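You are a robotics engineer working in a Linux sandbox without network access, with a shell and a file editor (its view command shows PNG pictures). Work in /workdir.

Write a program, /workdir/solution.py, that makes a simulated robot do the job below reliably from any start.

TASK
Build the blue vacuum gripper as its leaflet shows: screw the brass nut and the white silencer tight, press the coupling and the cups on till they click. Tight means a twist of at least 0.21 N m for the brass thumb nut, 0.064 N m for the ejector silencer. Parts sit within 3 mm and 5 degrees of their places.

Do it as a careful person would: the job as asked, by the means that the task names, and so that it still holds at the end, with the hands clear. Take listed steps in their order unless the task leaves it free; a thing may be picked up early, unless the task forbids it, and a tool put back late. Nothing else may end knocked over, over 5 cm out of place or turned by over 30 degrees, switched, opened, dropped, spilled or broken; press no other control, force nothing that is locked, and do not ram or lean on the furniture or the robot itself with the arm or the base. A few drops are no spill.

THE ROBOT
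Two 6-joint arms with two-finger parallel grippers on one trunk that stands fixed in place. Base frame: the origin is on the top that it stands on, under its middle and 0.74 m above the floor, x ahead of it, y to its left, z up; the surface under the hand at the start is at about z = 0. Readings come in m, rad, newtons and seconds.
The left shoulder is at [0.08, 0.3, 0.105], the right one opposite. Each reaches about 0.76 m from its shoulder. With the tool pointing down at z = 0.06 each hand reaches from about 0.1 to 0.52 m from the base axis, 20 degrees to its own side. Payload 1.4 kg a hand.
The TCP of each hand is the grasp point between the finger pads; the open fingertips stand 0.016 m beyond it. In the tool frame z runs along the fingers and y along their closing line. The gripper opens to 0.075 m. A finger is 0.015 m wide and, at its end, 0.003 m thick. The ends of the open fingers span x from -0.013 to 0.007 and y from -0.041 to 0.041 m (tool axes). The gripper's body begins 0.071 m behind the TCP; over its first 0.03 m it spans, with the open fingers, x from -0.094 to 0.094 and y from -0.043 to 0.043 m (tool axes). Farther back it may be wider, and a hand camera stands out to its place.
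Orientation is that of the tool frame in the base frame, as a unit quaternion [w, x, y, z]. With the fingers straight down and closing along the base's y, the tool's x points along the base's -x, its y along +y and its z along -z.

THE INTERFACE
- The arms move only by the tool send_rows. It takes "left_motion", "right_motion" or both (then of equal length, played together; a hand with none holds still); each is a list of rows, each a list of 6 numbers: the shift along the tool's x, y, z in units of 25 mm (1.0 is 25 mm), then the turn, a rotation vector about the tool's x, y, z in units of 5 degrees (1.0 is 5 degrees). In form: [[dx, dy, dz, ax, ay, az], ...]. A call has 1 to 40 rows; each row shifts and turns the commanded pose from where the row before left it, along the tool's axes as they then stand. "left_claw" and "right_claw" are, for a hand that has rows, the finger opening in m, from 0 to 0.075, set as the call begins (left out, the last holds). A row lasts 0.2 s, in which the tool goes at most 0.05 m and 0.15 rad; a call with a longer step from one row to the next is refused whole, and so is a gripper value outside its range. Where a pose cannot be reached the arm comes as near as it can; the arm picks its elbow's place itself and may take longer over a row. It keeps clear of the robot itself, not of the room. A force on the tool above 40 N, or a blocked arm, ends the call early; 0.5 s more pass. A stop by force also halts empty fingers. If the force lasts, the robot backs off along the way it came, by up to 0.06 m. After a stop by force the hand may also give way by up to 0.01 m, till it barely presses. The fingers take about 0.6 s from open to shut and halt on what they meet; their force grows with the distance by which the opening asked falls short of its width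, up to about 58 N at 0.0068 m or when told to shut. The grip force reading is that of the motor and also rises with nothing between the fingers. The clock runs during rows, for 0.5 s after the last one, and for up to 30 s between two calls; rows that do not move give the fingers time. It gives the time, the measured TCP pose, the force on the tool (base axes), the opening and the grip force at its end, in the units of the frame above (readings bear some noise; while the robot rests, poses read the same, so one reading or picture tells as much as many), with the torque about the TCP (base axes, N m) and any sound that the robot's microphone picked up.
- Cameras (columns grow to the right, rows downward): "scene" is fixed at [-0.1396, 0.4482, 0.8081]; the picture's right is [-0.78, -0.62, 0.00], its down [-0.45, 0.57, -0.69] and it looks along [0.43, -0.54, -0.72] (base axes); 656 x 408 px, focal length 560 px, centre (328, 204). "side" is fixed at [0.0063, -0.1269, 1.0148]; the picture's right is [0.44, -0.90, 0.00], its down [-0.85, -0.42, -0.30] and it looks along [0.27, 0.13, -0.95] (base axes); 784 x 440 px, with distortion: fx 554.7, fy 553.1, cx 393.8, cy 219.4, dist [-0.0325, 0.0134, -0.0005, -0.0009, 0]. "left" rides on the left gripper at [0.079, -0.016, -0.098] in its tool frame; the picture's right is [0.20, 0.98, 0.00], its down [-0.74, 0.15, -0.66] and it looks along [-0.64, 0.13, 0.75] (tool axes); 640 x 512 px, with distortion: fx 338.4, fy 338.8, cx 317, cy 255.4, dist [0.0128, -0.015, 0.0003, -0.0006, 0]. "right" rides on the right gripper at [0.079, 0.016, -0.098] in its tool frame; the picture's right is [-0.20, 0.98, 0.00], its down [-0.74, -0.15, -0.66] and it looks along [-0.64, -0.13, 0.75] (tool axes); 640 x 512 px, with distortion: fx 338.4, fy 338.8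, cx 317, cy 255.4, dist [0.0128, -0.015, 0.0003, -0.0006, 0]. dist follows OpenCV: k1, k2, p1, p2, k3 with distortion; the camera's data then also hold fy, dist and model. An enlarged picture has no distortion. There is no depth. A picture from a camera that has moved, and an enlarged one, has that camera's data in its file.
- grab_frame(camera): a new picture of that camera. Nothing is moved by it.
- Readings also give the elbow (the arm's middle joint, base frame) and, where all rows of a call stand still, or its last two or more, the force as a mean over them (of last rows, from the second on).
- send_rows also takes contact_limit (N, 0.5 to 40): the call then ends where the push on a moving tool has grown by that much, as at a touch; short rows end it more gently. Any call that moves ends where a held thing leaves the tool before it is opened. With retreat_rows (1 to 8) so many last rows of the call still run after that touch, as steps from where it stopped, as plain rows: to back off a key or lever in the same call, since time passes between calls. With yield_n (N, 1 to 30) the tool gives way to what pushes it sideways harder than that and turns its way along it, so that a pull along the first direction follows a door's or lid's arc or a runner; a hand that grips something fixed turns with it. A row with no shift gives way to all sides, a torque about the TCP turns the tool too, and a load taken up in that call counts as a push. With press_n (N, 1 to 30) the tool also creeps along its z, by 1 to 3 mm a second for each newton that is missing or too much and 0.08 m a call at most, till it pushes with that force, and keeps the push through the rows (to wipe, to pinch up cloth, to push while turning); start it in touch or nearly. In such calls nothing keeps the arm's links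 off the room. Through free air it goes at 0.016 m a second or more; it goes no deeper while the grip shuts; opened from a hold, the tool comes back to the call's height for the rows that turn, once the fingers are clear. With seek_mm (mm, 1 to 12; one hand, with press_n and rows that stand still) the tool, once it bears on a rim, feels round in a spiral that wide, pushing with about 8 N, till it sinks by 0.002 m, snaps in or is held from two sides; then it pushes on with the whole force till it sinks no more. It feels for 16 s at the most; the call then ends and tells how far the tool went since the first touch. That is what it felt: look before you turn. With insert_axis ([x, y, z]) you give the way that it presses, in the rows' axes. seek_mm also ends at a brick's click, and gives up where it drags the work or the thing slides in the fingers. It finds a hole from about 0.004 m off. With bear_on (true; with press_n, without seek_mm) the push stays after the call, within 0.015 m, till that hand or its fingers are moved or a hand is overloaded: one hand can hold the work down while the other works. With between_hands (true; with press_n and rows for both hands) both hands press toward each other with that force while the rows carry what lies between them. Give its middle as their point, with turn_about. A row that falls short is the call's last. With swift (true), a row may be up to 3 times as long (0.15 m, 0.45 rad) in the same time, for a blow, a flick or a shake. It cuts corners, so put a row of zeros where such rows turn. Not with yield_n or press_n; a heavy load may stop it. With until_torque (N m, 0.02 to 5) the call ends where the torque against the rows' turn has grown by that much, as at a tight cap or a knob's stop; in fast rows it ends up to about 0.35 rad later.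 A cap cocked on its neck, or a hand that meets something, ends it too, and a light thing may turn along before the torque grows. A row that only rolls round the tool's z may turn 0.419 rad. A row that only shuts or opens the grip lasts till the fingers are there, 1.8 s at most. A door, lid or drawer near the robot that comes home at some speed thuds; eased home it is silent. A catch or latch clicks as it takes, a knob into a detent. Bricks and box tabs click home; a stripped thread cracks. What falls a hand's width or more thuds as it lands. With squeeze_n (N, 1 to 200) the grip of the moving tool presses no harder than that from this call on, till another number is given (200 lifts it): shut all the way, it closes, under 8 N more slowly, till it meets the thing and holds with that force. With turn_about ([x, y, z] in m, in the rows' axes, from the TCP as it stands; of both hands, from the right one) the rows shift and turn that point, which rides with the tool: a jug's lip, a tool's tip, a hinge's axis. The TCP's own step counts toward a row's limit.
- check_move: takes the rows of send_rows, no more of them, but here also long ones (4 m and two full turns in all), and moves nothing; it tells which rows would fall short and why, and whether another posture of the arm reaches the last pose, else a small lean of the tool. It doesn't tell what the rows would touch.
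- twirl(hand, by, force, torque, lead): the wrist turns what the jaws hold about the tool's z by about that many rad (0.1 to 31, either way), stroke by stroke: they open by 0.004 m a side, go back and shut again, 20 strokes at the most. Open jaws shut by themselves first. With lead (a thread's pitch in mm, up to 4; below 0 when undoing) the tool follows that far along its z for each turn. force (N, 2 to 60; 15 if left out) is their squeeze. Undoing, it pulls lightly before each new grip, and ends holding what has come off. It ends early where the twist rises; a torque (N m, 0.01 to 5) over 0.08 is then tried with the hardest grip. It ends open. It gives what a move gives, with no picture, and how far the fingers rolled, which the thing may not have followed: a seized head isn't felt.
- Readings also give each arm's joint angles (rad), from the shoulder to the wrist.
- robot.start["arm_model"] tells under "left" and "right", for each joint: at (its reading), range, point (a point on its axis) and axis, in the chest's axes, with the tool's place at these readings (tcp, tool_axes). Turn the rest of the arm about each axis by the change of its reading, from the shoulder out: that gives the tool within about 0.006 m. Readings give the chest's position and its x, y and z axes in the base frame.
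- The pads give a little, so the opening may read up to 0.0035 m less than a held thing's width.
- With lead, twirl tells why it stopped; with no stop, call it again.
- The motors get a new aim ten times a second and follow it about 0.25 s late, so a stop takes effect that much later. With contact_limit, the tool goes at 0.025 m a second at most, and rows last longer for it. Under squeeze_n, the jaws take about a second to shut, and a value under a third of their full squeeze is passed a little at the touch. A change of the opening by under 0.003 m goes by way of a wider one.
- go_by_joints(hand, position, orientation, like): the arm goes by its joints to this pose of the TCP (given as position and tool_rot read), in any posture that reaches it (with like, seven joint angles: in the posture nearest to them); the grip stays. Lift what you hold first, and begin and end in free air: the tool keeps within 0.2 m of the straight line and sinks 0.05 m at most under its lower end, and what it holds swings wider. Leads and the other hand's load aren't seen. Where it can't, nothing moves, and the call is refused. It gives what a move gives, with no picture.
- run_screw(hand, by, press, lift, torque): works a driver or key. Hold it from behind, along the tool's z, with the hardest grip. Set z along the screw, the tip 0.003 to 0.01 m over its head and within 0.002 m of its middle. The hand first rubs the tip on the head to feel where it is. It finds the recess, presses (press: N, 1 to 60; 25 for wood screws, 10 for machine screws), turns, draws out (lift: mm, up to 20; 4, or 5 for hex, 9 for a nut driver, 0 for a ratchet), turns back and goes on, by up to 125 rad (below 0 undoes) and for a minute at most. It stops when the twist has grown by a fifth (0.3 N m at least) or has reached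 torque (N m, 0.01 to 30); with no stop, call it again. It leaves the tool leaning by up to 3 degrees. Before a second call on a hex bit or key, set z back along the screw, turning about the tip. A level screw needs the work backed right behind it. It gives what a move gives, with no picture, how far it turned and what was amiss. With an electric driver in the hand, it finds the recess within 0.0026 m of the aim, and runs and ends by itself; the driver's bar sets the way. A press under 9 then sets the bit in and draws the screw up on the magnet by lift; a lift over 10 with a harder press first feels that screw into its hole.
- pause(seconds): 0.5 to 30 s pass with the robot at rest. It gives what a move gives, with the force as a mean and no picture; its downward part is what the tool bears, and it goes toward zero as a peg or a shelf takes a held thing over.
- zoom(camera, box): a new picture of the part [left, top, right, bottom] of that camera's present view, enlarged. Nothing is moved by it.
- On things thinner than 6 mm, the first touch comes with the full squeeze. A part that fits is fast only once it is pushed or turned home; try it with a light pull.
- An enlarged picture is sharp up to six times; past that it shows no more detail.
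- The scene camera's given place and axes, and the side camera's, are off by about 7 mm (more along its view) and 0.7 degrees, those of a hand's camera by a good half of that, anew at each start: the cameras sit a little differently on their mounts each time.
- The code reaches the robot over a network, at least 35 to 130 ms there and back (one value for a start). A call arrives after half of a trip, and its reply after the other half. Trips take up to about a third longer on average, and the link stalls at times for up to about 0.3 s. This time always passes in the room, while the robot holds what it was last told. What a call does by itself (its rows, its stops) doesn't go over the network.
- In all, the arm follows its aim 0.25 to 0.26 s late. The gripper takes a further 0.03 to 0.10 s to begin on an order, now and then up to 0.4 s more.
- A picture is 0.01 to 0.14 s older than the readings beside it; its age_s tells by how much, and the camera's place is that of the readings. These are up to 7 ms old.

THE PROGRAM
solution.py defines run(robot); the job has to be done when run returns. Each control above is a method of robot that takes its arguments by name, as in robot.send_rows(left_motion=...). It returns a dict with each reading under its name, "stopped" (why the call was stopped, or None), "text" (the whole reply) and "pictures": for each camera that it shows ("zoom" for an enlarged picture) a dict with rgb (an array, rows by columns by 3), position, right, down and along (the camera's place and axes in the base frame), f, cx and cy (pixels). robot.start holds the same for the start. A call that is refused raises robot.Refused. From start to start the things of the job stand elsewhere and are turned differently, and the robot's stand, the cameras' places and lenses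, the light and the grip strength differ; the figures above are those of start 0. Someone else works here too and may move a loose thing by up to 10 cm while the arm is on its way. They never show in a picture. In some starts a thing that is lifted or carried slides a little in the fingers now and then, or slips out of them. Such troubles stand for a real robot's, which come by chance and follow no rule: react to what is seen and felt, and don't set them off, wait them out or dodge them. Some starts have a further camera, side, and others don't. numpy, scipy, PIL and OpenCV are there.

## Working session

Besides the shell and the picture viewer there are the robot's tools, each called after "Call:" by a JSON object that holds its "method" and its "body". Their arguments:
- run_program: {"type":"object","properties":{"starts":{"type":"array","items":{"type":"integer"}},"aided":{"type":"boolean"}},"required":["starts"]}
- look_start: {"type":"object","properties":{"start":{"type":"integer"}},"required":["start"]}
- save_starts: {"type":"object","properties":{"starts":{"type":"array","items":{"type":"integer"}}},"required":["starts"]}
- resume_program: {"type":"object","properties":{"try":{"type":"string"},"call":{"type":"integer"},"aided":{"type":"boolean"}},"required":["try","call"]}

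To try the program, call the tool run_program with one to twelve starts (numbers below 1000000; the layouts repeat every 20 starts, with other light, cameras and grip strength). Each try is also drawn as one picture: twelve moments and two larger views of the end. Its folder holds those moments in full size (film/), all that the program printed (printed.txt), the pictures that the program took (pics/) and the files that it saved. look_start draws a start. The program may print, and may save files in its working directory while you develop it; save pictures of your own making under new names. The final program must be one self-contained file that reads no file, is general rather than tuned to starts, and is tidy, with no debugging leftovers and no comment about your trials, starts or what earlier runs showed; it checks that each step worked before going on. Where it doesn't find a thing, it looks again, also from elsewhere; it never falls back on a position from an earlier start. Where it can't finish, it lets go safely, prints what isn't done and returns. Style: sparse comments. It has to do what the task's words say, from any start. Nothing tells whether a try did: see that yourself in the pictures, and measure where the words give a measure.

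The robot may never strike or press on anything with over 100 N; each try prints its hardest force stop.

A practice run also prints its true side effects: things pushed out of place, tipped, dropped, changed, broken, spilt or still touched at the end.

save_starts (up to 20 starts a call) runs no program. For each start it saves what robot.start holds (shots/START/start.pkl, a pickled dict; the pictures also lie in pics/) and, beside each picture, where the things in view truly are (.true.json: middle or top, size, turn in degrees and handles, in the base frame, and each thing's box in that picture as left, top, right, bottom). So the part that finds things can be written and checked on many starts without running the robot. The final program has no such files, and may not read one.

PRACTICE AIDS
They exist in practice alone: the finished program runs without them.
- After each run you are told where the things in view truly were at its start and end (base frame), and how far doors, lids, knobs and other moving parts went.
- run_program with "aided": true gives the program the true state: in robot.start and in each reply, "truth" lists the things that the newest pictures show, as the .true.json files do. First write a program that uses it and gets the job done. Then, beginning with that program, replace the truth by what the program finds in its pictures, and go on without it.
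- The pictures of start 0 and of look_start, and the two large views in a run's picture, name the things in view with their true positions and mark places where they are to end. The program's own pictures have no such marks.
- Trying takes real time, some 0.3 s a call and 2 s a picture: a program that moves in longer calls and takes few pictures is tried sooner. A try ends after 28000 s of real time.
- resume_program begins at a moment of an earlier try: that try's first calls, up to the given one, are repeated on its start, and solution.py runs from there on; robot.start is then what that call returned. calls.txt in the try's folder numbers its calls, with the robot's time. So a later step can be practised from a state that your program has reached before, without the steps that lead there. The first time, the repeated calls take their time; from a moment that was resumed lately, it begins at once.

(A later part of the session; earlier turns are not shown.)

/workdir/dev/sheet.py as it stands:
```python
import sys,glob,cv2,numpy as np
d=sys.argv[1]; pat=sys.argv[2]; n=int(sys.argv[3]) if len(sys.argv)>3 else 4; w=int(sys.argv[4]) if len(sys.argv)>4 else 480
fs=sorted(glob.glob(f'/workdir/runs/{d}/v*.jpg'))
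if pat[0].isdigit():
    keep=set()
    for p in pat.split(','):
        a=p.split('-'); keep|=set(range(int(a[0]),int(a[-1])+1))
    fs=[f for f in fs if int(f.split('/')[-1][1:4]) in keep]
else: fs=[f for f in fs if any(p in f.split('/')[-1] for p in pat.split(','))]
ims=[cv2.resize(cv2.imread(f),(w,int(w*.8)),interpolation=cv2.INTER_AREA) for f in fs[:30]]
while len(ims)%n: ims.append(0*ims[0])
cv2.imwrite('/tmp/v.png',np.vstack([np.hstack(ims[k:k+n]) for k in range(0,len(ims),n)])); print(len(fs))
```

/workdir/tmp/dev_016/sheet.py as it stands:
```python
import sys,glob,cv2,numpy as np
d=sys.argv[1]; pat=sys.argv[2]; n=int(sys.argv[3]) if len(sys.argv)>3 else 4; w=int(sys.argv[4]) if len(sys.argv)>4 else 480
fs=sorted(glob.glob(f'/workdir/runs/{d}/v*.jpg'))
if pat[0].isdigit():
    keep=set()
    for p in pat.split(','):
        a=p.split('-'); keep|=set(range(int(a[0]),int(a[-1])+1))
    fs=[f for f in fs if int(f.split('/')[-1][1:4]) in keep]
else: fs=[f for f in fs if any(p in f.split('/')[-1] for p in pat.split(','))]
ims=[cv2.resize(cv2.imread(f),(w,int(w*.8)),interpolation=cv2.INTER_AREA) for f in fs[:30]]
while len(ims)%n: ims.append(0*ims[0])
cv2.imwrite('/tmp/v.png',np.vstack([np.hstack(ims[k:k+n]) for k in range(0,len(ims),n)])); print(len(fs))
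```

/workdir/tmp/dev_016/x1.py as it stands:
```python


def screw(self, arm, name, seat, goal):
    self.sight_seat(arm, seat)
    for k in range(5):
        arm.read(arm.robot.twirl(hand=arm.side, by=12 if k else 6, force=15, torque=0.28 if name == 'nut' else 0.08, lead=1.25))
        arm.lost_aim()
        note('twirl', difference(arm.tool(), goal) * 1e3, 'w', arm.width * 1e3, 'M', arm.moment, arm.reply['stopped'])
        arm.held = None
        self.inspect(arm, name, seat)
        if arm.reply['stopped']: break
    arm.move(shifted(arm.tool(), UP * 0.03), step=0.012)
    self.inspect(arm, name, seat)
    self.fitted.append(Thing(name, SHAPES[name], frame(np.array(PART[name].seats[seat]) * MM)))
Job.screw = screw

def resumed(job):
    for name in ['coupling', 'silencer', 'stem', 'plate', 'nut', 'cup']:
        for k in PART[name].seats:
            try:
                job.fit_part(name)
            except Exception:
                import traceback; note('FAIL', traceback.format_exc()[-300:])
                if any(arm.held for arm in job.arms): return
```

```bash
cd /workdir; cat dev/p5_job.py
```

```text
# ---------------------------------------------------------------- the parts

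class Kind:
    """How a part is handled; lengths are given in mm, angles in degrees."""

    def __init__(self, seats, grip, width, entry, caught, tilt=32, topple=20, clicks=False, twist=0.0, rough=1):
        self.seats = frame(np.array(seats) * MM)  # where its foot ends up on the body
        self.grip, self.width = grip * MM, width * MM  # the height on it where the pads close, and its width there
        self.opening = min(self.width + 14 * MM, WIDEST)
        self.entry = entry * MM  # how far over its seat it first meets its mate
        self.caught = caught * MM  # lower than this, it has found its way in
        self.tilt = tilt * DEG  # how far the hand may lean at the seat
        self.topple = topple * DEG  # how far it may lean when let go on the mat
        self.clicks, self.twist = clicks, twist
        self.rough = rough * MM  # how closely its edges can be fitted


PART = {
    'stem': Kind([(x, y, -12) for x, y in SOCKETS], 30, 12, 12, 8.5, tilt=70, topple=5),
    'plate': Kind([(0, 0, 5)], 8.5, 56, 30, 15, topple=0),
    'nut': Kind([(0, 0, 14)], 12, 29.4, 11, 10, tilt=4, twist=0.21, rough=2.5),
    'silencer': Kind([(0, -PORT_Y, 3)], 19, 17.2, 8, 6.2, tilt=4, twist=0.064),
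    'coupling': Kind([(0, PORT_Y, 3)], 13, 17, 10, 8.9, clicks=True),
    'cup': Kind([(x, y, 27) for x, y in SOCKETS], 19, 26, 8, 5, clicks=True),
}
HOVER = 7 * MM
LEAD = 1.25 * MM / (2 * np.pi)
TILTS = np.array([0, 10, 20, -10, 30, -20, 37, -30, -37, -43, 43]) * DEG
PECKS = np.array([(0, 0), (0, 0), (1.2, 0), (-1.2, 0), (0, 1.2), (0, -1.2), (2.4, 0), (-2.4, 0)]) * MM


def centred(name, hold):
    """The pose in the hand that the closing pads leave a part in."""
    if name == 'plate':
        turn = swing(hold[:3, 0], SIDEWAYS * np.sign(hold[1, 0])) @ hold[:3, :3]
    else:
        axis = unit(hold[:3, 2] * [1, 0, 1])
        turn = np.c_[cross(SIDEWAYS, axis), SIDEWAYS, axis]
    return frame(apply(hold, UP * PART[name].grip) * [1, 0, 1], turn) @ frame(-UP * PART[name].grip)


def on_mat(name, poses, place):
    """The poses shifted so that the part touches the mat with its middle over the place."""
    middle, low = apply(poses, SHAPES[name].centre), apply(poses, SHAPES[name].corners)[..., 2].min(-1)
    return shifted(poses, (place - middle) * [1, 1, 0] - np.multiply.outer(low, UP))


@dataclass
class Plan:
    cost: float
    arm: Arm
    grasp: np.ndarray
    rise: float
    hold: np.ndarray
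    release: np.ndarray = None  # where the part is let go on the mat, if it can't go straight to a seat
    rest: np.ndarray = None  # and how it then lies


class Planner(Bench):
    """Chooses arms, grips and ways of setting parts down."""

    def __init__(self, robot):
        super().__init__(robot)
        self.setbacks = 0
        self.dice = np.random.default_rng(0)

    def rate(self, arm, tools, rise, opening, but=None):
        """The cost of working at each tool pose, coming from that far above; setbacks shuffle the costs."""
        cost = np.full(len(tools), np.inf)
        q = arm.joints_for(shifted(tools[:, None], np.outer([0, 0.5, 1], UP) * rise), margin=0.04)
        ok = np.flatnonzero(reachable(q).all(1))
        if len(ok):
            gap = arm.gaps(q[ok], self.obstacles(arm, but), opening).min(1)
            spare = np.minimum(q[ok] - arm.limits[:, 0], arm.limits[:, 1] - q[ok]).min((1, 2))
            cost[ok] = np.where(gap > 1.5 * MM, 12 * MM / gap.clip(MM, 14 * MM) + 0.15 * q[ok, 0, 5] ** 2
                                + 0.1 / spare.clip(0.04, 0.2), np.inf)
        return cost + (np.pi - lean(tools)) / (20 * DEG) + self.dice.uniform(0, self.setbacks, len(tools))

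    def grasps(self, thing):
        """The ways of taking a part where it lies, those with an upright hand first."""
        kind, axis = PART[thing.name], thing.pose[:3, 2]
        if thing.name == 'plate':
            yaws = heading(thing.pose) + np.array([-90, 90]) * DEG
        elif attitude(thing.pose) == 1:
            yaws = np.arctan2(axis[1], axis[0]) + np.array([0, np.pi])
        else:
            yaws = np.arange(-180, 180, 15) * DEG
        ground = max(apply(thing.pose, thing.shape.corners)[:, 2].min(), 0)
        for tilt in TILTS:
            tools = hand_pose(apply(thing.pose, UP * kind.grip), yaws, tilt) @ frame(-PAD)
            tips = apply(tools[0], finger_section(0))[:, 2].min()
            tools = shifted(tools, UP * max(ground + 1.5 * MM - tips, 0))
            rise = thing.top + 10 * MM - tips
            for arm in self.arms:
                cost = self.rate(arm, tools, rise, kind.opening, thing)
                for k in np.argsort(cost)[:2 if len(yaws) == 2 else 1]:
                    if np.isfinite(cost[k]):
                        yield Plan(cost[k], arm, tools[k], rise, centred(thing.name, inverse(tools[k]) @ thing.pose))

    def free_seats(self, name):
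        taken = [thing.pose for thing in self.fitted if thing.name == name]
        return [seat for seat in PART[name].seats if all(flat_distance(seat, pose) > 10 * MM for pose in taken)]

    def stroke(self, arm, name, hold):
        """The cost and the spins of the longest free clockwise turn of a part on its thread."""
        kind, spins = PART[name], -np.arange(0, 720, 8) * DEG
        tools = self.body @ kind.seats[0] @ spun(spins[:45]) @ inverse(hold)
        cost = np.tile(self.rate(arm, tools, kind.entry + HOVER, kind.opening), 2)
        options = [(cost[k:k + count].mean() + 40 / count, spins[k:k + count])
                   for k in range(45) for count in range(9, 27, 2)]
        return min(options, key=lambda option: option[0])

    def placing(self, arm, name, hold):
        """The cost of fitting a part that is held so, and its pose on the body for that."""
        kind = PART[name]
        if np.pi - lean(hold) > kind.tilt:
            return np.inf, None
        if kind.twist:
            cost, spins = self.stroke(arm, name, hold)
            return cost, kind.seats[0] @ spun(spins[0])
        spins = spun(np.arange(0, 360, 180 if name == 'plate' else 15) * DEG)
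        seats = np.concatenate([seat @ spins for seat in self.free_seats(name)])
        cost = self.rate(arm, self.body @ seats @ inverse(hold), kind.entry + HOVER, kind.width + 8 * MM)
        return cost.min(), seats[cost.argmin()]

    def direct(self, thing):
        """The best plan that takes a part straight to a seat, or None."""
        best = None
        for plan in self.grasps(thing):
            if best is not None and best.cost < 3.5 + (np.pi - lean(plan.grasp)) / (10 * DEG):
                break
            plan.cost += self.placing(plan.arm, thing.name, plan.hold)[0]
            if plan.cost < (np.inf if best is None else best.cost):
                best = plan
        return best

    def spots(self, thing, near):
        """Free places on the mat for a part, well apart, the nearest first."""
        need, chosen = thing.shape.reach + 20 * MM, []
        free = self.room(self.places, [other for other in self.loose if other is not thing]) > need
        places = self.places[free]
        unsure = (norm(places[:, None] - self.places) < need) @ self.doubt.clip(0, 1)
        for place in places[np.argsort(norm(places - near) + 0.05 * unsure)]:
            if all(norm(place - other) > 0.055 for other in chosen):
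                chosen.append(place)
        return chosen[:14]

    def landings(self, thing, plan, place, wanted):
        """The ways of setting a part down at a place in one of the wanted attitudes, the cheapest first."""
        kind = PART[thing.name]
        leans = np.unique(lean(RESTS[thing.name]).round(3))
        rests, slack, yaws = grid(np.unique(np.r_[leans, -leans]), np.unique(np.linspace(-1, 1, 5) * kind.topple),
                                  np.arange(0, 360, 15) * DEG)
        release, rest = (on_mat(thing.name, spun(yaws) @ spun(a, SIDEWAYS), place) for a in (rests + slack, rests))
        tools = release @ inverse(plan.hold)
        ok = np.flatnonzero(np.isin(attitude(rest), wanted) & (lean(tools) > 125 * DEG))
        if not len(ok):
            return []
        cost = self.rate(plan.arm, tools[ok], 15 * MM, kind.width + 9 * MM, thing) + np.abs(slack[ok]) / (5 * DEG)
        return [replace(plan, cost=plan.cost + cost[k], release=release[ok[k]], rest=rest[ok[k]])
                for k in np.argsort(cost) if np.isfinite(cost[k])]

    def relays(self, thing, wanted):
        """For each free spot, the ways of moving a part there, the cheapest first."""
        plans = list(self.grasps(thing))
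        if wanted == attitude(thing.pose):
            plans = sorted(plans, key=lambda plan: plan.cost)[:3]
        for place in self.spots(thing, self.body[:3, 3] - [0.11, 0, 0]) if plans else []:
            yield sorted((way for plan in plans for way in self.landings(thing, plan, place, wanted)),
                         key=lambda way: way.cost)

    def righting(self, thing):
        """A plan that brings a fallen part a quarter turn nearer to upright, or None."""
        if attitude(thing.pose):
            return next((ways[0] for ways in self.relays(thing, attitude(thing.pose) - 1) if ways), None)

    def shifting(self, thing):
        """A plan that moves a part to where more can be done with it, or None."""
        index, tries = self.loose.index(thing), 0
        try:
            for ways in self.relays(thing, attitude(thing.pose)):
                for way in ways[:24:4] if attitude(thing.pose) == 1 else ways[:1]:
                    moved = self.loose[index] = thing.at(way.rest)
                    if self.direct(moved) or self.righting(moved):
                        return way
                    self.loose[index], tries = thing, tries + 1
                if tries > 16:
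                    return None
        finally:
            self.loose[index] = thing

    def choose(self, name):
        """The next part of that kind to take, and the plan for it."""
        things = [thing for thing in self.loose if thing.name == name]
        things.sort(key=lambda thing: (attitude(thing.pose), flat_distance(thing.pose, self.body)))
        for method in (self.direct, self.righting, self.shifting):
            for thing in things:
                plan = method(thing)
                if plan is not None:
                    note('PLAN', name, method.__name__, thing.middle, plan.arm.side, round(plan.cost, 1), 'tilt', round(180 - lean(plan.grasp) / DEG), None if plan.rest is None else plan.rest[:3, 3])  #D
                    return thing, plan
        for thing in things:
            self.loose.remove(thing)
            self.suspect(thing.middle, 0.04)
        raise Trouble(f'no hand can take the {name}')


# ---------------------------------------------------------------- the job

class Job(Planner):

    # -- taking a part

    def refine(self, arm, thing):
        """Fits a resting part in an enlarged picture; false if it isn't there."""
        view = arm.look(thing.middle, 2 * thing.shape.reach + 0.025)
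        others = arm.fingers() + [other for other in self.fixtures() + self.loose if other is not thing]
        round_, rough = thing.name != 'plate' and attitude(thing.pose) != 1, PART[thing.name].rough
        spread = (5 * MM, 5 * MM, 2 * MM, 0.7 * DEG, 0.7 * DEG, 1e-4 if round_ else 8 * DEG)
        centre, fits = frame(thing.shape.centre), []
        for turn in (0, np.pi) if thing.name != 'plate' else (0,):
            guess = thing.at(thing.pose @ centre @ spun(turn, SIDEWAYS) @ inverse(centre))
            fit = fit_pose([view], [guess], others, 7 * MM, spread, max(rough, (1.5 if round_ else 3) * MM))
            fits.append(fit_pose([view], [thing.at(fit.pose)], others, 0, spread, rough))
        fit = fits[-1] if fits[-1].support > fits[0].support + 0.1 else fits[0]
        show(view, 'part', [thing.at(fit.pose)], others, f'{fit.support:.2f}')  #D
        note('part', thing.name, [round(f.support, 2) for f in fits], fit.count, fit.pose[:3, 3], difference(fit.pose, thing.pose) * 1e3)  #D
        if fit.support > 0.5:
            thing.pose, thing.score = fit.pose, 4.0
        return fit.support > 0.5

    def pick(self, thing, plan):
        arm, kind, before = plan.arm, PART[thing.name], thing.pose
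        self.travel(arm, arm.joints_for(shifted(plan.grasp, UP * plan.rise)), kind.opening)
        found = self.refine(arm, thing)
        thing.score = 4.0 * found
        self.observe(arm)
        if not found and not (thing in self.loose and thing.score and self.refine(arm, thing)):
            self.loose = [other for other in self.loose if other is not thing]
            self.suspect(thing.middle, 0.1)
            raise Trouble(f'the {thing.name} is not where it was seen')
        grasp = thing.pose @ inverse(before) @ plan.grasp
        if norm(difference(grasp, plan.grasp)[3:]) > 15 * DEG or not np.isfinite(
                self.rate(arm, grasp[None], plan.rise, kind.opening - 2 * MM, thing)[0]):
            raise Trouble(f'the {thing.name} needs another grip')
        arm.settle(shifted(grasp, UP * plan.rise), 3 * MM, 1)
        arm.move(shifted(grasp, UP * 2 * MM))
        arm.settle(grasp, 1.5 * MM)
        note('in tool', difference(inverse(arm.tool()) @ thing.pose, inverse(grasp) @ thing.pose) * 1e3)  #D
        arm.shut(28)
        arm.held = thing.at(centred(thing.name, inverse(arm.tool()) @ thing.pose))
        self.loose = [other for other in self.loose if other is not thing]
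        if not self.holds(arm):
            arm.open(kind.opening)
            self.suspect(thing.middle, 0.06)
            arm.move(shifted(grasp, UP * plan.rise))
            raise Trouble(f'the fingers missed the {thing.name}')
        arm.move(shifted(arm.tool(), UP * 0.02), step=0.01)
        self.see_held(arm, arm.look(apply(arm.tool(), arm.held.middle), 2 * thing.shape.reach + 0.02))

    def holds(self, arm):
        return arm.held is not None and -8 * MM < arm.width - PART[arm.held.name].width < 2.5 * MM

    def see_held(self, arm, view):
        """Fits the held part in a picture, in the tool frame; it may have slid or turned between the pads."""
        if not self.holds(arm):
            raise Trouble(f'the {arm.held.name} slipped out')
        world, view.pose = view.pose, inverse(arm.tool()) @ view.pose
        fingers, rough = arm.fingers(frame()), max(PART[arm.held.name].rough, 1.2 * MM)
        spread = (1.5 * MM, 0.3 * MM, 1.5 * MM, 0.5 * DEG, 3 * DEG, 0.3 * DEG)
        fits = [fit_pose([view], [arm.held], fingers, 0, spread, rough)]
        if fits[0].support < 0.55:
            step = 0.8 * MM * view.scale(arm.held.middle)
            signal = cv2.GaussianBlur(view.signal, (0, 0), 0.6 * step)
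            slides = zip(*grid(np.arange(-4, 5, 2) * MM, np.arange(-4, 11, 2) * MM, np.arange(-24, 25, 8) * DEG))
            guesses = [arm.held.at(frame(PAD + [x, 0, z]) @ spun(turn, SIDEWAYS) @ frame(-PAD) @ arm.held.pose)
                       for x, z, turn in slides]
            for guess in sorted(guesses, key=lambda guess: -edge_worth(view, signal, guess, fingers, step))[:4]:
                guess = guess.at(fit_pose([view], [guess], fingers, 0, spread, 2.5 * MM).pose)
                fits.append(fit_pose([view], [guess], fingers, 0, spread, rough))
        fit = max(fits, key=lambda fit: fit.support + 0.1 * (fit is fits[0]))
        show(view, 'held', [arm.held.at(fit.pose)], fingers, f'{fit.support:.2f}')  #D
        note('held', arm.held.name, [round(f.support, 2) for f in fits], fit.count, fit.pose[:3, 3], difference(fit.pose, arm.held.pose) * 1e3, 'axis', fit.pose[:2, 2] * 1e3)  #D
        view.pose = world
        if fit.support > 0.4:
            arm.held = arm.held.at(fit.pose)

    # -- setting a part down

    def release(self, arm, rise=0.03):
        arm.ease([arm.tool()] * 4, (1.5, 0.5), touching=True)
        arm.open(arm.width + 10 * MM)
        arm.move(shifted(arm.tool(), UP * rise))

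    def set_down(self, arm, plan):
        self.travel(arm, arm.joints_for(shifted(plan.release @ inverse(arm.held.pose), UP * 15 * MM)))
        self.see_held(arm, arm.look(apply(arm.tool(), arm.held.middle), 2 * arm.held.shape.reach + 0.02))
        thing, goal = arm.held.at(plan.rest), plan.release @ inverse(arm.held.pose)
        arm.ease(steps(arm.tool(), goal, 7) + [goal] * 4, (1.8, 0.6), np.linspace(0, 1.5, 11), touching=True)
        thing.pose, thing.score = shifted(thing.pose, self.miss(arm, goal) * [1, 1, 0]), 0.5
        self.loose.append(thing)
        self.release(arm, thing.top + 5 * MM)

    def put_away(self, arm):
        """Sets the held part down at the nearest free spot, upright if possible."""
        plan = Plan(0, arm, None, 0, arm.held.pose)
        for wanted in (0, (1, 2)):
            for place in self.spots(arm.held, arm.tool()[:3, 3]):
                ways = self.landings(arm.held, plan, place, wanted)
                if ways:
                    return self.set_down(arm, ways[0])
        raise Trouble(f'there is no place for the {arm.held.name}')

    # -- fitting a part

    def miss(self, arm, goal):
        """Where the held part's foot is, from where that tool pose would put it."""
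        return apply(arm.tool() - goal, arm.held.pose[:3, 3])

    def sight_seat(self, arm, seat):
        """Looks at the held part and the body together; gives the tool pose that seats the part."""
        name = arm.held.name
        view = arm.look() if name == 'plate' else arm.look(apply(self.body @ seat, UP * PART[name].entry), 0.115)
        self.see_held(arm, view)
        target = self.body @ seat
        if self.sight_body(arm, view, [arm.held.at(arm.tool() @ arm.held.pose)]) is not None:
            arm.calibrate(self.body)
            seen = arm.camera() @ arm.sightings[-1][1] @ seat
            note('seen-nominal', (seen - target)[:3, 3])  #D
            target = shifted(target, (seen - target)[:3, 3] / 2)
        note('align', name, difference(arm.tool() @ arm.held.pose, target) * 1e3)  #D
        return target @ inverse(arm.held.pose)

    def engage(self, arm, goal, pecks):
        """Sets the held part down lightly, here and there around its mate, until it sinks in."""
        kind = PART[arm.held.name]
        level, ahead = kind.entry, unit(cross(goal[:3, 1], UP))
        for a, b in pecks:
            offset = a * ahead + b * cross(UP, ahead)
            for _ in range(4):
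                over, under = (shifted(goal, offset + UP * z) for z in (level + 3 * MM, max(level - 9 * MM, 0)))
                arm.ease(steps(arm.tool(), over, 2) + [over] * 2 + steps(over, under, 6) + [under] * 2, (2.0, 0.9),
                         touching=True)
                miss = self.miss(arm, goal)
                note('peck', arm.held.name, offset, 'miss', miss, 'F', arm.force * 1.0, arm.heard)  #D
                if miss[2] < kind.caught and norm(miss[:2]) < 2.5 * MM:
                    return True
                if miss[2] > level - 4 * MM:
                    break
                level = miss[2]
            arm.correct(0.6 * (miss - offset) * [1, 1, 0])
        return False

    def press(self, arm, goal):
        """Pushes the part that has found its way in, harder and harder, until it is home."""
        kind = PART[arm.held.name]
        count = int(max(self.miss(arm, goal)[2], 0) / (3 * MM)) + 1
        path = steps(arm.tool(), goal, count) + [goal] * 3
        for force in (6, 11, 15, 19, 24, 29) if kind.clicks else (3, 6, 9):
            arm.ease(path, (1.6, 0.7), np.linspace(force - 3, force, len(path)), touching=True)
            path, miss = [goal] * 4, self.miss(arm, goal)
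            note('press', force, miss, 'F', arm.force * 1.0, arm.heard)  #D
            if miss[2] < 2 * MM and (not kind.clicks or 'snap' in arm.heard or 'click' in arm.heard):
                return True
            if norm(miss[:2]) > 3 * MM or force > 10 and miss[2] > kind.caught - 1.8 * MM:
                return False
        return False

    def inspect(self, arm, name, seat, height=0.0):
        """Looks at a part that was let go on its seat; gives how high it stands and how sure that is."""
        thing = Thing(name, SHAPES[name], self.body @ shifted(seat, UP * height))
        view = arm.look(thing.middle, 0.16 if name == 'plate' else 0.11)
        body = self.sight_body(arm, view, [thing])
        if body is not None:
            arm.calibrate(self.body)
        seat = (self.body if body is None else body) @ seat
        others = arm.fingers() + placed(BODY[:1] + self.fitted, self.body if body is None else body)
        spread = (0.5 * MM, 0.5 * MM, 5 * MM, 1.5 * DEG, 1.5 * DEG, DEG)
        fits = [fit_pose([view], [thing.at(shifted(seat, UP * (height + z * MM)))], others, 0, spread,
                         max(PART[name].rough, 1.5 * MM)) for z in (0, 2, -2, 4.5)]
        fit = max(fits, key=lambda fit: fit.support + 0.1 * (fit is fits[0]))
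        show(view, 'fitted', [thing.at(fit.pose)], others, f'{fit.support:.2f}')  #D
        note('INSPECT', name, [round(f.support, 2) for f in fits], fit.count, difference(fit.pose, seat) * 1e3)  #D
        return fit.pose[2, 3] - seat[2, 3], fit.support

    def fit(self, arm):
        name, kind = arm.held.name, PART[arm.held.name]
        cost, seat = self.placing(arm, name, arm.held.pose)
        if not np.isfinite(cost):
            raise Trouble(f'the {name} cannot be fitted as it is held')
        over = shifted(self.body @ seat @ inverse(arm.held.pose), UP * (kind.entry + HOVER))
        self.travel(arm, arm.joints_for(over))
        goal, arm.heard = self.sight_seat(arm, seat), ''
        for pecks in (PECKS[:4], PECKS, PECKS[::-1]):
            arm.ease(steps(arm.tool(), shifted(goal, UP * (kind.entry + 4 * MM)), 4) + [shifted(goal, UP * (kind.entry + 4 * MM))] * 5)
            goal = self.sight_seat(arm, seat)
            if self.engage(arm, goal, pecks) and (kind.twist or self.press(arm, goal)):
                break
        else:
            arm.move(shifted(arm.tool(), UP * (kind.entry + HOVER)))
            raise Trouble(f'the {name} would not go into its place')
        if kind.twist:
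            self.screw(arm, seat, goal)
        else:
            self.release(arm)
            self.confirm(arm, name, seat)
        self.fitted.append(Thing(name, SHAPES[name], seat))

    def confirm(self, arm, name, seat):
        height, support = self.inspect(arm, name, seat)
        if support < 0.45:
            arm.move(shifted(arm.tool(), UP * 0.01), opening=WIDEST, wait=2)
            height, support = self.inspect(arm, name, seat)
        if support < 0.3:
            self.suspect(self.body[:3, 3], 0.15)
            raise Trouble(f'the {name} did not stay in its place')
        if support > 0.45 and height > 2.5 * MM:
            self.loose.append(Thing(name, SHAPES[name], self.body @ shifted(seat, UP * height), 4.0))
            raise Trouble(f'the {name} is not home')

    def screw(self, arm, seat, goal):
        raise Trouble('stop here')

    # -- the whole

    def missing(self, name):
        return len(self.free_seats(name)) - sum(thing.name == name for thing in self.loose)

    def advance(self, name):
        """Fits one part of that kind, or moves it to where it can be fitted from."""
        mark(self, name)  #D
        if not self.survey(lambda: self.missing(name) <= 0, 0.3) and self.missing(name) == len(self.free_seats(name)):
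            self.doubt[:] = 1
            raise Trouble(f'the {name} was not found')
        thing, plan = self.choose(name)
        self.pick(thing, plan)
        if plan.release is None:
            self.fit(plan.arm)
            self.setbacks = 0
        else:
            self.set_down(plan.arm, plan)

    def recover(self):
        """Leaves both hands empty."""
        for arm in self.arms:
            if self.holds(arm):
                self.put_away(arm)
            elif arm.held is not None:
                self.suspect(arm.tool()[:3, 3] * [1, 1, 0], 0.1)
                arm.open(PART[arm.held.name].opening)

    def complete(self, name):
        reason = 'it was moved about in vain'
        for _ in range(10 + 4 * len(PART[name].seats)):
            try:
                self.recover()
                self.advance(name)
            except Trouble as trouble:
                note('TROUBLE', trouble)  #D
                reason, self.setbacks = trouble, self.setbacks + 0.5
            if not self.free_seats(name):
                return
            if self.setbacks > 4:
                break
        raise Trouble(reason)

    def build(self):
        self.start()
        self.survey(lambda: all(self.missing(name) <= 0 for name in PART), 2.0)
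        for name in PART:
            self.complete(name)

    def leave(self):
        for step in (self.recover, self.recover, *[lambda arm=arm: self.park(arm) for arm in self.arms]):
            try:
                step()
            except Trouble as trouble:
                print(f'While clearing up: {trouble}.')


def run(robot):
    job = Job(robot)
    try:
        job.build()
    except Trouble as trouble:
        print(f'Stopped: {trouble}.')
    job.leave()
    left = [f'{len(job.free_seats(name))} x {name}' for name in PART if job.free_seats(name)]
    print('Not fitted: ' + ', '.join(left) + '.' if left else 'The gripper is built.')
```

```bash
cd /workdir; cat dev/x1.py dev/debug.py dev/build.py; cat dev/an/off.py; tail -n 30 runs/017_start4/printed.txt
```

```text
def screw(self, arm, seat, goal):
    name, kind, hold = arm.held.name, PART[arm.held.name], arm.held.pose
    height = self.miss(arm, goal)[2]
    spins = -np.arange(25) * 8 * DEG
    free = np.isfinite(self.rate(arm, self.body @ seat @ spun(spins) @ inverse(hold), kind.entry, kind.opening))
    spins = spins[:(np.argmin(np.r_[free, False]) - 1) // 2 * 2 + 1]
    note('span', spins[-1] / DEG, 'height', height * 1e3)
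    squeeze = 10 if name == 'nut' else 6
    def poses(spins, heights): return self.body @ seat @ frame(np.outer(heights, UP)) @ spun(spins) @ inverse(hold)
    def report(tag):
        note(tag, 'h', round(height * 1e3, 1), 'M', arm.moment * 1e3, 'F', arm.force * 10, 'e', (arm.aim - arm.motor) * 1e3, 'w', arm.width * 1e3, arm.reply[arm.side + '_finger_force'], arm.heard)
    def turn(spins, heights, **k):
        p = poses(spins, heights)
        arm.follow(arm.joints_for(p[1:]), wait=1, **k)
        return difference(arm.tool(), p[-1]) * 1e3
    over = 0
    for k in range(30):
        arm.shut(squeeze)
        heights = np.maximum(height + spins * LEAD, 0)
        d = turn(spins, heights, push=2.0 * (k < 3), touching=True)
        over += height < 0.1 * MM
        height = heights[-1]
        report(f'stroke {k} {d}')
        arm.open(kind.opening)
        hold = frame(PAD) @ spun(np.pi, SIDEWAYS) @ frame(-UP * kind.grip)
        if k == 0: self.inspect(arm, name, seat, height)
        d = turn(spins[::-2], heights[-1] + 0 * spins[::-2], swift=True)
        note('back', d)
        if k % 2 == 0 or height < 1 * MM:
            seen, support = self.inspect(arm, name, seat, height)
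            if support > 0.45: height = max(seen, 0) if seen > 0.5 * MM or over == 0 else 0
        if over >= 2 or k > (22 if name == 'nut' else 11): break
    short = spins[:5]
    for squeeze in (3, 6, 10, 15, 22, 30, 42, 58):
        arm.open(kind.opening)
        turn(short[::-1], 0 * short)
        turn(short, 0 * short); report('free')
        turn(short[::-1], 0 * short)
        arm.shut(squeeze)
        report(f'shut {squeeze}')
        d = turn(short, 0 * short, touching=True)
        report(f'RAMP {squeeze} {d}')
        if 'crack' in arm.heard: break
    arm.open(kind.opening)
    arm.move(shifted(arm.tool(), UP * 0.03))
    self.inspect(arm, name, seat)
Job.screw = screw


# ---- debugging
import time as _time, pickle as _pickle, os as _os
np.set_printoptions(precision=1, suppress=True, linewidth=250)
_state = dict(n=0, t=0.0, calls=0, truth=None)
def note(*a, level=0):
    with open('log.txt', 'a') as f:
        f.write(f"{'  ' * level}[{_state['t']:.0f} #{_state['calls']}] " + ' '.join(
            (np.array2string(x * 1e3) + 'mm' if x.shape == (3,) and np.abs(x).max() < 0.8 and a[0] != '  moved' and a[0] != '  eased' and a[0] != 'F' and a[0] != '  grip' else np.array2string(x, precision=2 if np.abs(x).max() < 1.5 else 1)) if isinstance(x, np.ndarray) else f'{x:.3g}' if isinstance(x, float) else str(x) for x in a) + '\n')
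_View = View.__init__
def _init(s, picture, pose=None):
    _View(s, picture, pose); s.pic = picture
View.__init__ = _init
def show(view, tag, things=(), others=(), text='', free=None, joined=False):
    im = (255 * (view.pic['rgb'][:, :, ::-1] / 255.) ** .7).astype(np.uint8).copy()
    if free is not None: im[~free] = im[~free] * 0.6 + np.array([40, 0, 40])
    for group in ([list(things)] if tag in ('body',) else [[t] for t in things]):
        if group:
            for p in outline(view, group, others)[1]: cv2.circle(im, tuple((p * 8).round().astype(int).tolist()), 6, (0, 0, 255), -1, 16, 3)
    _state['n'] += 1
    cv2.putText(im, f"{_state['n']} #{_state['calls']} {tag} {text}", (4, 24), 0, .8, (255, 0, 255), 2)
    cv2.imwrite(f"v{_state['n']:03d}_{tag}.jpg", im, [1, 88])
    if KEEP:
        d = {k: v for k, v in view.pic.items() if k != 'rgb'}; d['png'] = cv2.imencode('.webp', view.pic['rgb'], [64, 97])[1]
        _pickle.dump((d, view.pose, [(t.name, t.pose) for t in things], [(t.name, t.pose, t.shape.corners if t.name == 'finger' else None) for t in others]), open(f"v{_state['n']:03d}_{tag}.pkl", 'wb'))
KEEP = True
class Spy:
    def __init__(s, robot): s._r = robot; s.start = robot.start; s.Refused = robot.Refused
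    def __getattr__(s, name):
        def call(**k):
            r = getattr(s._r, name)(**k); _state['calls'] += 1; _state['t'] = r.get('t', _state['t'])
            if 'truth' in r: _state['truth'] = r['truth']
            with open('texts.txt', 'a') as f: f.write(f"#{_state['calls']} {name} { {a: (len(b) if a.endswith('motion') else b) for a, b in k.items()} } " + ' | '.join(l for l in r.get('text', '').split('\n') if not l.startswith(('left_', 'right_', 'chest', 't:'))) [:700] + '\n')
            return r
        return call
class _P(_pickle.Pickler):
    def persistent_id(s, o):
        if isinstance(o, Spy): return ('robot',)
        if isinstance(o, type) and globals().get(o.__name__) is o and o.__module__ == Job.__module__: return ('class', o.__name__)
        for k, v in SHAPES.items():
            if o is v: return ('shape', k)
        if isinstance(o, np.ndarray) and o.size > 400000: return ('none',)
def mark(job, tag):
    with open(f"ck_{_state['calls']}_{tag}.pkl", 'wb') as f: _P(f).dump(job)
    note('MARK', tag)
def _load(data, robot):
    import io
    class U(_pickle.Unpickler):
        def persistent_load(s, p):
            return robot if p[0] == 'robot' else globals()[p[1]] if p[0] == 'class' else SHAPES[p[1]] if p[0] == 'shape' else None
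    return U(io.BytesIO(data)).load()
Arm.__hash__ = lambda s: id(s) >> 4
_run = run
_RESUME = None
def run(robot):
    t = _time.process_time()
    try:
        if _RESUME:
            import base64, zlib
            _state['calls'] = _RESUME[0]
            resumed(_load(zlib.decompress(base64.b85decode(_RESUME[1])), Spy(robot)))
        else: _run(Spy(robot))
    except Exception:
        import traceback; note(traceback.format_exc()); print(traceback.format_exc()[-500:])
    note('cpu', _time.process_time() - t)
import sys,re,glob,base64,zlib
args=sys.argv[1:]
parts=['p1_geom','p2_vision','p3_arm','p4_cell','p5_job']
s=''.join(open(f'/workdir/dev/{p}.py').read() for p in parts+[a for a in args if a!='final' and ':' not in a])
if 'final' in args: s=''.join(l for l in s.splitlines(True) if not l.rstrip().endswith('#D'))
else: s+=open('/workdir/dev/debug.py').read()
for a in args:
    if ':' in a:
        run,n=a.split(':'); f=glob.glob(f'/workdir/runs/{run}/ck_{n}_*.pkl')[0]
        s+=f'_RESUME = ({n}, {base64.b85encode(zlib.compress(open(f,"rb").read()))!r})\n'
compile(s,'solution.py','exec')
open('/workdir/solution.py','w').write(s); print(len(s.splitlines()),'lines',len(s))
import pickle,os,sys,glob,cv2,numpy as np
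os.chdir('/tmp')
exec(open('/workdir/solution.py').read())
KEEP=False
def load(run,n):
    f=glob.glob(f'/workdir/runs/{run}/v{n:03d}_*.pkl')[0]
    d,pose,things,others=pickle.load(open(f,'rb'))
    d=dict(d); d['rgb']=cv2.imdecode(d['png'],1)
    v=View(d,pose)
    fing=[Thing('finger',Block(c),p) for n_,p,c in others if n_=='finger']
    return v,things,fing
def draw(v,things,others=(),z=1,box=None,joined=False):
    im=(255*(v.pic['rgb'][:,:,::-1]/255.)**.7).astype(np.uint8).copy()
    im=cv2.resize(im,None,fx=z,fy=z,interpolation=cv2.INTER_CUBIC)
    P=[]
    for g in ([things] if joined else [[t] for t in things]):
        for p in outline(v,g,others)[1]:
            P.append(p); cv2.circle(im,tuple((((p+.5)*z-.5)*8).round().astype(int).tolist()),10,(0,0,255),-1,16,3)
    if box and P:
        c=((np.min(P,0)+np.max(P,0))/2*z); im=cv2.getRectSubPix(im,(box,box),tuple(c.tolist()))
    return im
def sheet(ims,n):
    while len(ims)%n: ims.append(0*ims[0])
    cv2.imwrite('/tmp/v.png',np.vstack([np.hstack(ims[k:k+n]) for k in range(0,len(ims),n)]))
def ck(run,n):
    return _load(open(glob.glob(f"/workdir/runs/{run}/ck_{n}_*.pkl")[0],"rb").read(),None)
def fit_shape(make,p0,steps,cases,rounds=4):
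    """cases: (view, pose, others, spread)"""
    p=np.array(p0,float); poses=[c[1] for c in cases]
    def score(p,keep=False):
        sh=make(p); tot=0
        for i,(v,_,o,sp) in enumerate(cases):
            f=fit_pose([v],[Thing('x',sh,poses[i])],o,0,sp,0.8*MM)
            if keep: poses[i]=f.pose
            _,px,nr=outline(v,[Thing('x',sh,f.pose)],o)
            c=norm(sample(v.signal,(px+nr)[None])-sample(v.signal,(px-nr)[None]))[0]
            tot+=(c/(c+.7)).mean()
        return tot/len(cases)
    best=score(p,True)
    for r in range(rounds):
        for k,s in enumerate(steps):
            for d in (1,-1):
                while s:
                    q=p.copy(); q[k]+=d*s/(1+r)
                    sc=score(q)
                    if sc>best+1e-4: p=q; best=max(sc,score(p,True))
                    else: break
        print(r,round(best,3),np.round(p,2).tolist(),flush=True)
    return p,poses
Stopped: the stem is not where it was seen.
Not fitted: 1 x stem, 1 x plate, 1 x nut, 1 x silencer, 1 x coupling, 4 x cup.
```

```bash
cd /workdir; grep -v '^  ' runs/017_start1/log.txt | grep -vE 'observe|seen-nom' | awk '/MARK plate/{f=1} f' | head -60; ls runs/017_start1 | grep fitted | grep jpg | head -20
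```

```text
[217 #119] MARK plate
[217 #119] PLAN plate direct [ 377.8 -271.4    5. ]mm right 5.2 tilt 0 None
[223 #123] part plate [np.float64(0.93)] 217 [ 377.  -269.7    1.2]mm [-0.8  1.7  0.7 -5.  -0.   0.6]
[228 #126] in tool [ 0.6 -0.   0.9  3.2 -1.2  3.2]
[232 #129] held plate [np.float64(0.82)] 184 [ 1.1  0.3 18.4]mm [-0.2  0.3 -0.2  2.   0.7  2.2] axis [-3.5  2. ]
[239 #133] held plate [np.float64(0.95)] 213 [ 1.2  0.3 18.4]mm [0.1 0.  0.1 0.6 3.3 0.9] axis [-6.8  2.6]
[239 #133] body right 0 0 [ 0.72 -0.12  0.02  0.    0.    0.  ]
[239 #133] align plate [  2.1  -0.8  35.6 -10.4  -1.6   0.7]
[241 #135] held plate [np.float64(0.96)] 215 [ 1.3  0.3 18.4]mm [ 0.   -0.   -0.    0.48  0.03  0.14] axis [-6.8  3.1]
[241 #135] body right 0 0 [ 0.63 -0.73 -0.52  0.    0.    0.  ]
[241 #135] align plate [ 2.1  0.4 34.  -0.1 -3.9 -2.6]
[245 #136] peck plate [0. 0. 0.]mm miss [-1.5 -0.4 21.6]mm F [ 0.1 -1.  -1.1] 
[248 #137] peck plate [0. 0. 0.]mm miss [-0.1 -0.9 15.5]mm F [ 2.   1.6 -0.4] 
[250 #138] peck plate [0. 0. 0.]mm miss [ 0.1 -1.2  8.1]mm F [ 1.6  1.4 -1.6] 
[252 #139] press 3 [-0.1 -0.7  0.6]mm F [-2.3 -0.9 -0.5] 
[256 #143] body right 0.79 132 [ 0.6  0.5 -1.9 -3.2 31.1 -2.8]
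[256 #143] INSPECT plate [np.float64(0.29), np.float64(0.53), np.float64(0.21), np.float64(0.56)] 91 [-0.3  0.1  3.6  2.3  0.7  1. ]
[256 #143] TROUBLE the plate is not home
[256 #143] MARK plate
[256 #143] PLAN plate direct [341.3 -55.2  57.3]mm right 6.1 tilt 0 None
[258 #145] part plate [np.float64(0.94)] 149 [341.4 -55.8  50.1]mm [ 0.2 -0.6 -2.7 -4.1 -2.6  1.7]
[264 #148] in tool [ 0.1 -0.2 -0.2 -5.1  3.7 -0.8]
[267 #151] held plate [np.float64(0.87)] 194 [ 1.1  0.4 17.4]mm [ 0.4  0.4  0.1 -4.2 -1.4 -0.4] axis [-0.1 -4.2]
[269 #153] held plate [np.float64(0.95)] 207 [ 1.3  0.3 17.4]mm [ 0.1 -0.  -0.  -3.6  2.4  0.4] axis [-2.5 -7.8]
[269 #153] body right 0 0 [ 0.24 -0.28 -0.2   0.    0.    0.  ]
[269 #153] align plate [ 1.7  2.6 38.4 11.3 -4.4  0.7]
[271 #155] held plate [np.float64(0.95)] 205 [ 1.3  0.3 17.4]mm [ 0.  -0.  -0.  -2.5  0.6  0.3] axis [ -3.1 -10.3]
[271 #155] body right 0 0 [ 0.39 -0.1  -0.01  0.    0.    0.  ]
[271 #155] align plate [ 1.8  1.  34.1  2.3  2.8 -1.2]
[274 #156] peck plate [0. 0. 0.]mm miss [-0.3 -0.5 20.8]mm F [ 2.1  1.6 -0.2] 
[278 #157] peck plate [0. 0. 0.]mm miss [-0.6 -0.2 11.4]mm F [3.2 3.  0.9] 
[279 #158] press 3 [-0.7 -0.5  0.6]mm F [0.3 0.4 1.3] 
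[283 #162] body right 0.8 152 [ 0.6 -1.3  1.  -9.4 -0.4 -1.7]
[283 #162] INSPECT plate [np.float64(0.9), np.float64(0.9), np.float64(0.9), np.float64(0.53)] 146 [ -0.5  -0.4   0.2   6.1 -11.5   1. ]
[283 #162] MARK nut
[283 #162] PLAN nut direct [ 338.5 -191.1    7.5]mm right 7.1 tilt 0 None
[294 #167] part nut [np.float64(0.86), np.float64(0.57)] 94 [ 338.4 -191.7   -0.7]mm [-0.2 -0.7 -0.7  0.8  3.  -0. ]
[298 #169] in tool [ 0.1 -0.2  1.  -3.   0.4  3.5]
[301 #172] held nut [np.float64(0.88)] 77 [-1.4  0.1 19.4]mm [-1.3  0.1 -0.5  0.8 15.5 -0. ] axis [-10.4   0.8]
[312 #176] held nut [np.float64(0.84)] 74 [-1.3  0.1 19.4]mm [ 0.1  0.  -0.1  0.9  2.6 -0. ] axis [-13.    1.7]
[312 #176] body right 1 65 [ 0.1  2.  -0.9 -7.1  0.3  2.2]
[312 #176] align nut [ 1.1 -1.3 16.1 -7.8 -2.   5.3]
[315 #178] held nut [np.float64(0.85)] 75 [-1.2  0.1 19.2]mm [ 0.1  0.  -0.2  0.3 -1.6 -0. ] axis [-11.5   2. ]
[315 #178] body right 0.98 60 [ 0.3  1.6 -0.9 -7.5  0.1  1.1]
[315 #178] align nut [ 1.7  1.4 15.7  2.1 -2.8  5.3]
[318 #179] peck nut [-0.  0.  0.]mm miss [ 0.3  0.6 12.1]mm F [2.  1.2 5.3] 
[321 #180] peck nut [-0.  0.  0.]mm miss [-0.1  0.4 12.1]mm F [2.9 2.9 5.3] 
[324 #181] peck nut [-0.9  0.8  0. ]mm miss [-1.1 -1.   7.7]mm F [-0.8 -1.9 -1.1] 
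[324 #181] span -192 height 7.7
[331 #183] stroke 0 [ 0.4 -1.1 -1.2 -4.2 -1.4  4.7] h 7 M [-10. -90.  30.] F [18. 21. 23.] e [-3.  -2.5 11.7 -4.8 11.3 11.8] w 29.2 13.6 
[332 #185] body right 0.88 43 [-0.4  0.1 -0.6 -6.9 -0.7 -3.5]
[332 #185] INSPECT nut [np.float64(0.68), np.float64(0.68), np.float64(0.67), np.float64(0.31)] 74 [-0.1 -0.1  7.   3.8  0.8 -0. ]
[336 #186] back [-0.8  0.5 -1.1 -3.5  3.5 -3.4]
[336 #187] body right 0.89 48 [ 0.2 -0.6 -0.3  9.3 -1.8 -6. ]
[336 #187] INSPECT nut [np.float64(0.62), np.float64(0.62), np.float64(0.65), np.float64(0.5)] 68 [  0.2   0.2   7.7 -15.7   7.9   0.1]
[345 #189] stroke 1 [ 0.8 -1.9 -2.1 -2.  -2.2  2. ] h 7 M [-80.  10.  60.] F [29. 38.  2.] e [ 0.2 -0.5  5.1  1.5 10.8 12.3] w 28.9 11.3 
[349 #191] back [ 0.4 -1.6  0.1  1.8  1.2 -3.3]
[358 #193] stroke 2 [ 0.5 -1.5 -0.9 -5.7 -4.6  9.3] h 6.3 M [-130.  -30.  100.] F [29. 31. 30.] e [-3.1 -1.1 11.4 -4.2  6.5 16.2] w 28.6 11.2 
[362 #195] back [ 0.2  0.1 -0.   1.1 -0.7 -3.3]
[362 #196] body right 0.89 48 [ 0.  -0.4 -0.3  9.9 -1.9 -5.9]
v025_fitted.jpg
v034_fitted.jpg
v043_fitted.jpg
v052_fitted.jpg
v061_fitted.jpg
v070_fitted.jpg
v079_fitted.jpg
v081_fitted.jpg
v083_fitted.jpg
v085_fitted.jpg
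v087_fitted.jpg
v089_fitted.jpg
v091_fitted.jpg
v093_fitted.jpg
v095_fitted.jpg
v097_fitted.jpg
v099_fitted.jpg
```

```bash
cd /workdir; python dev/sheet.py 017_start1 56-61,69,70 3 600
```

```text
8
```

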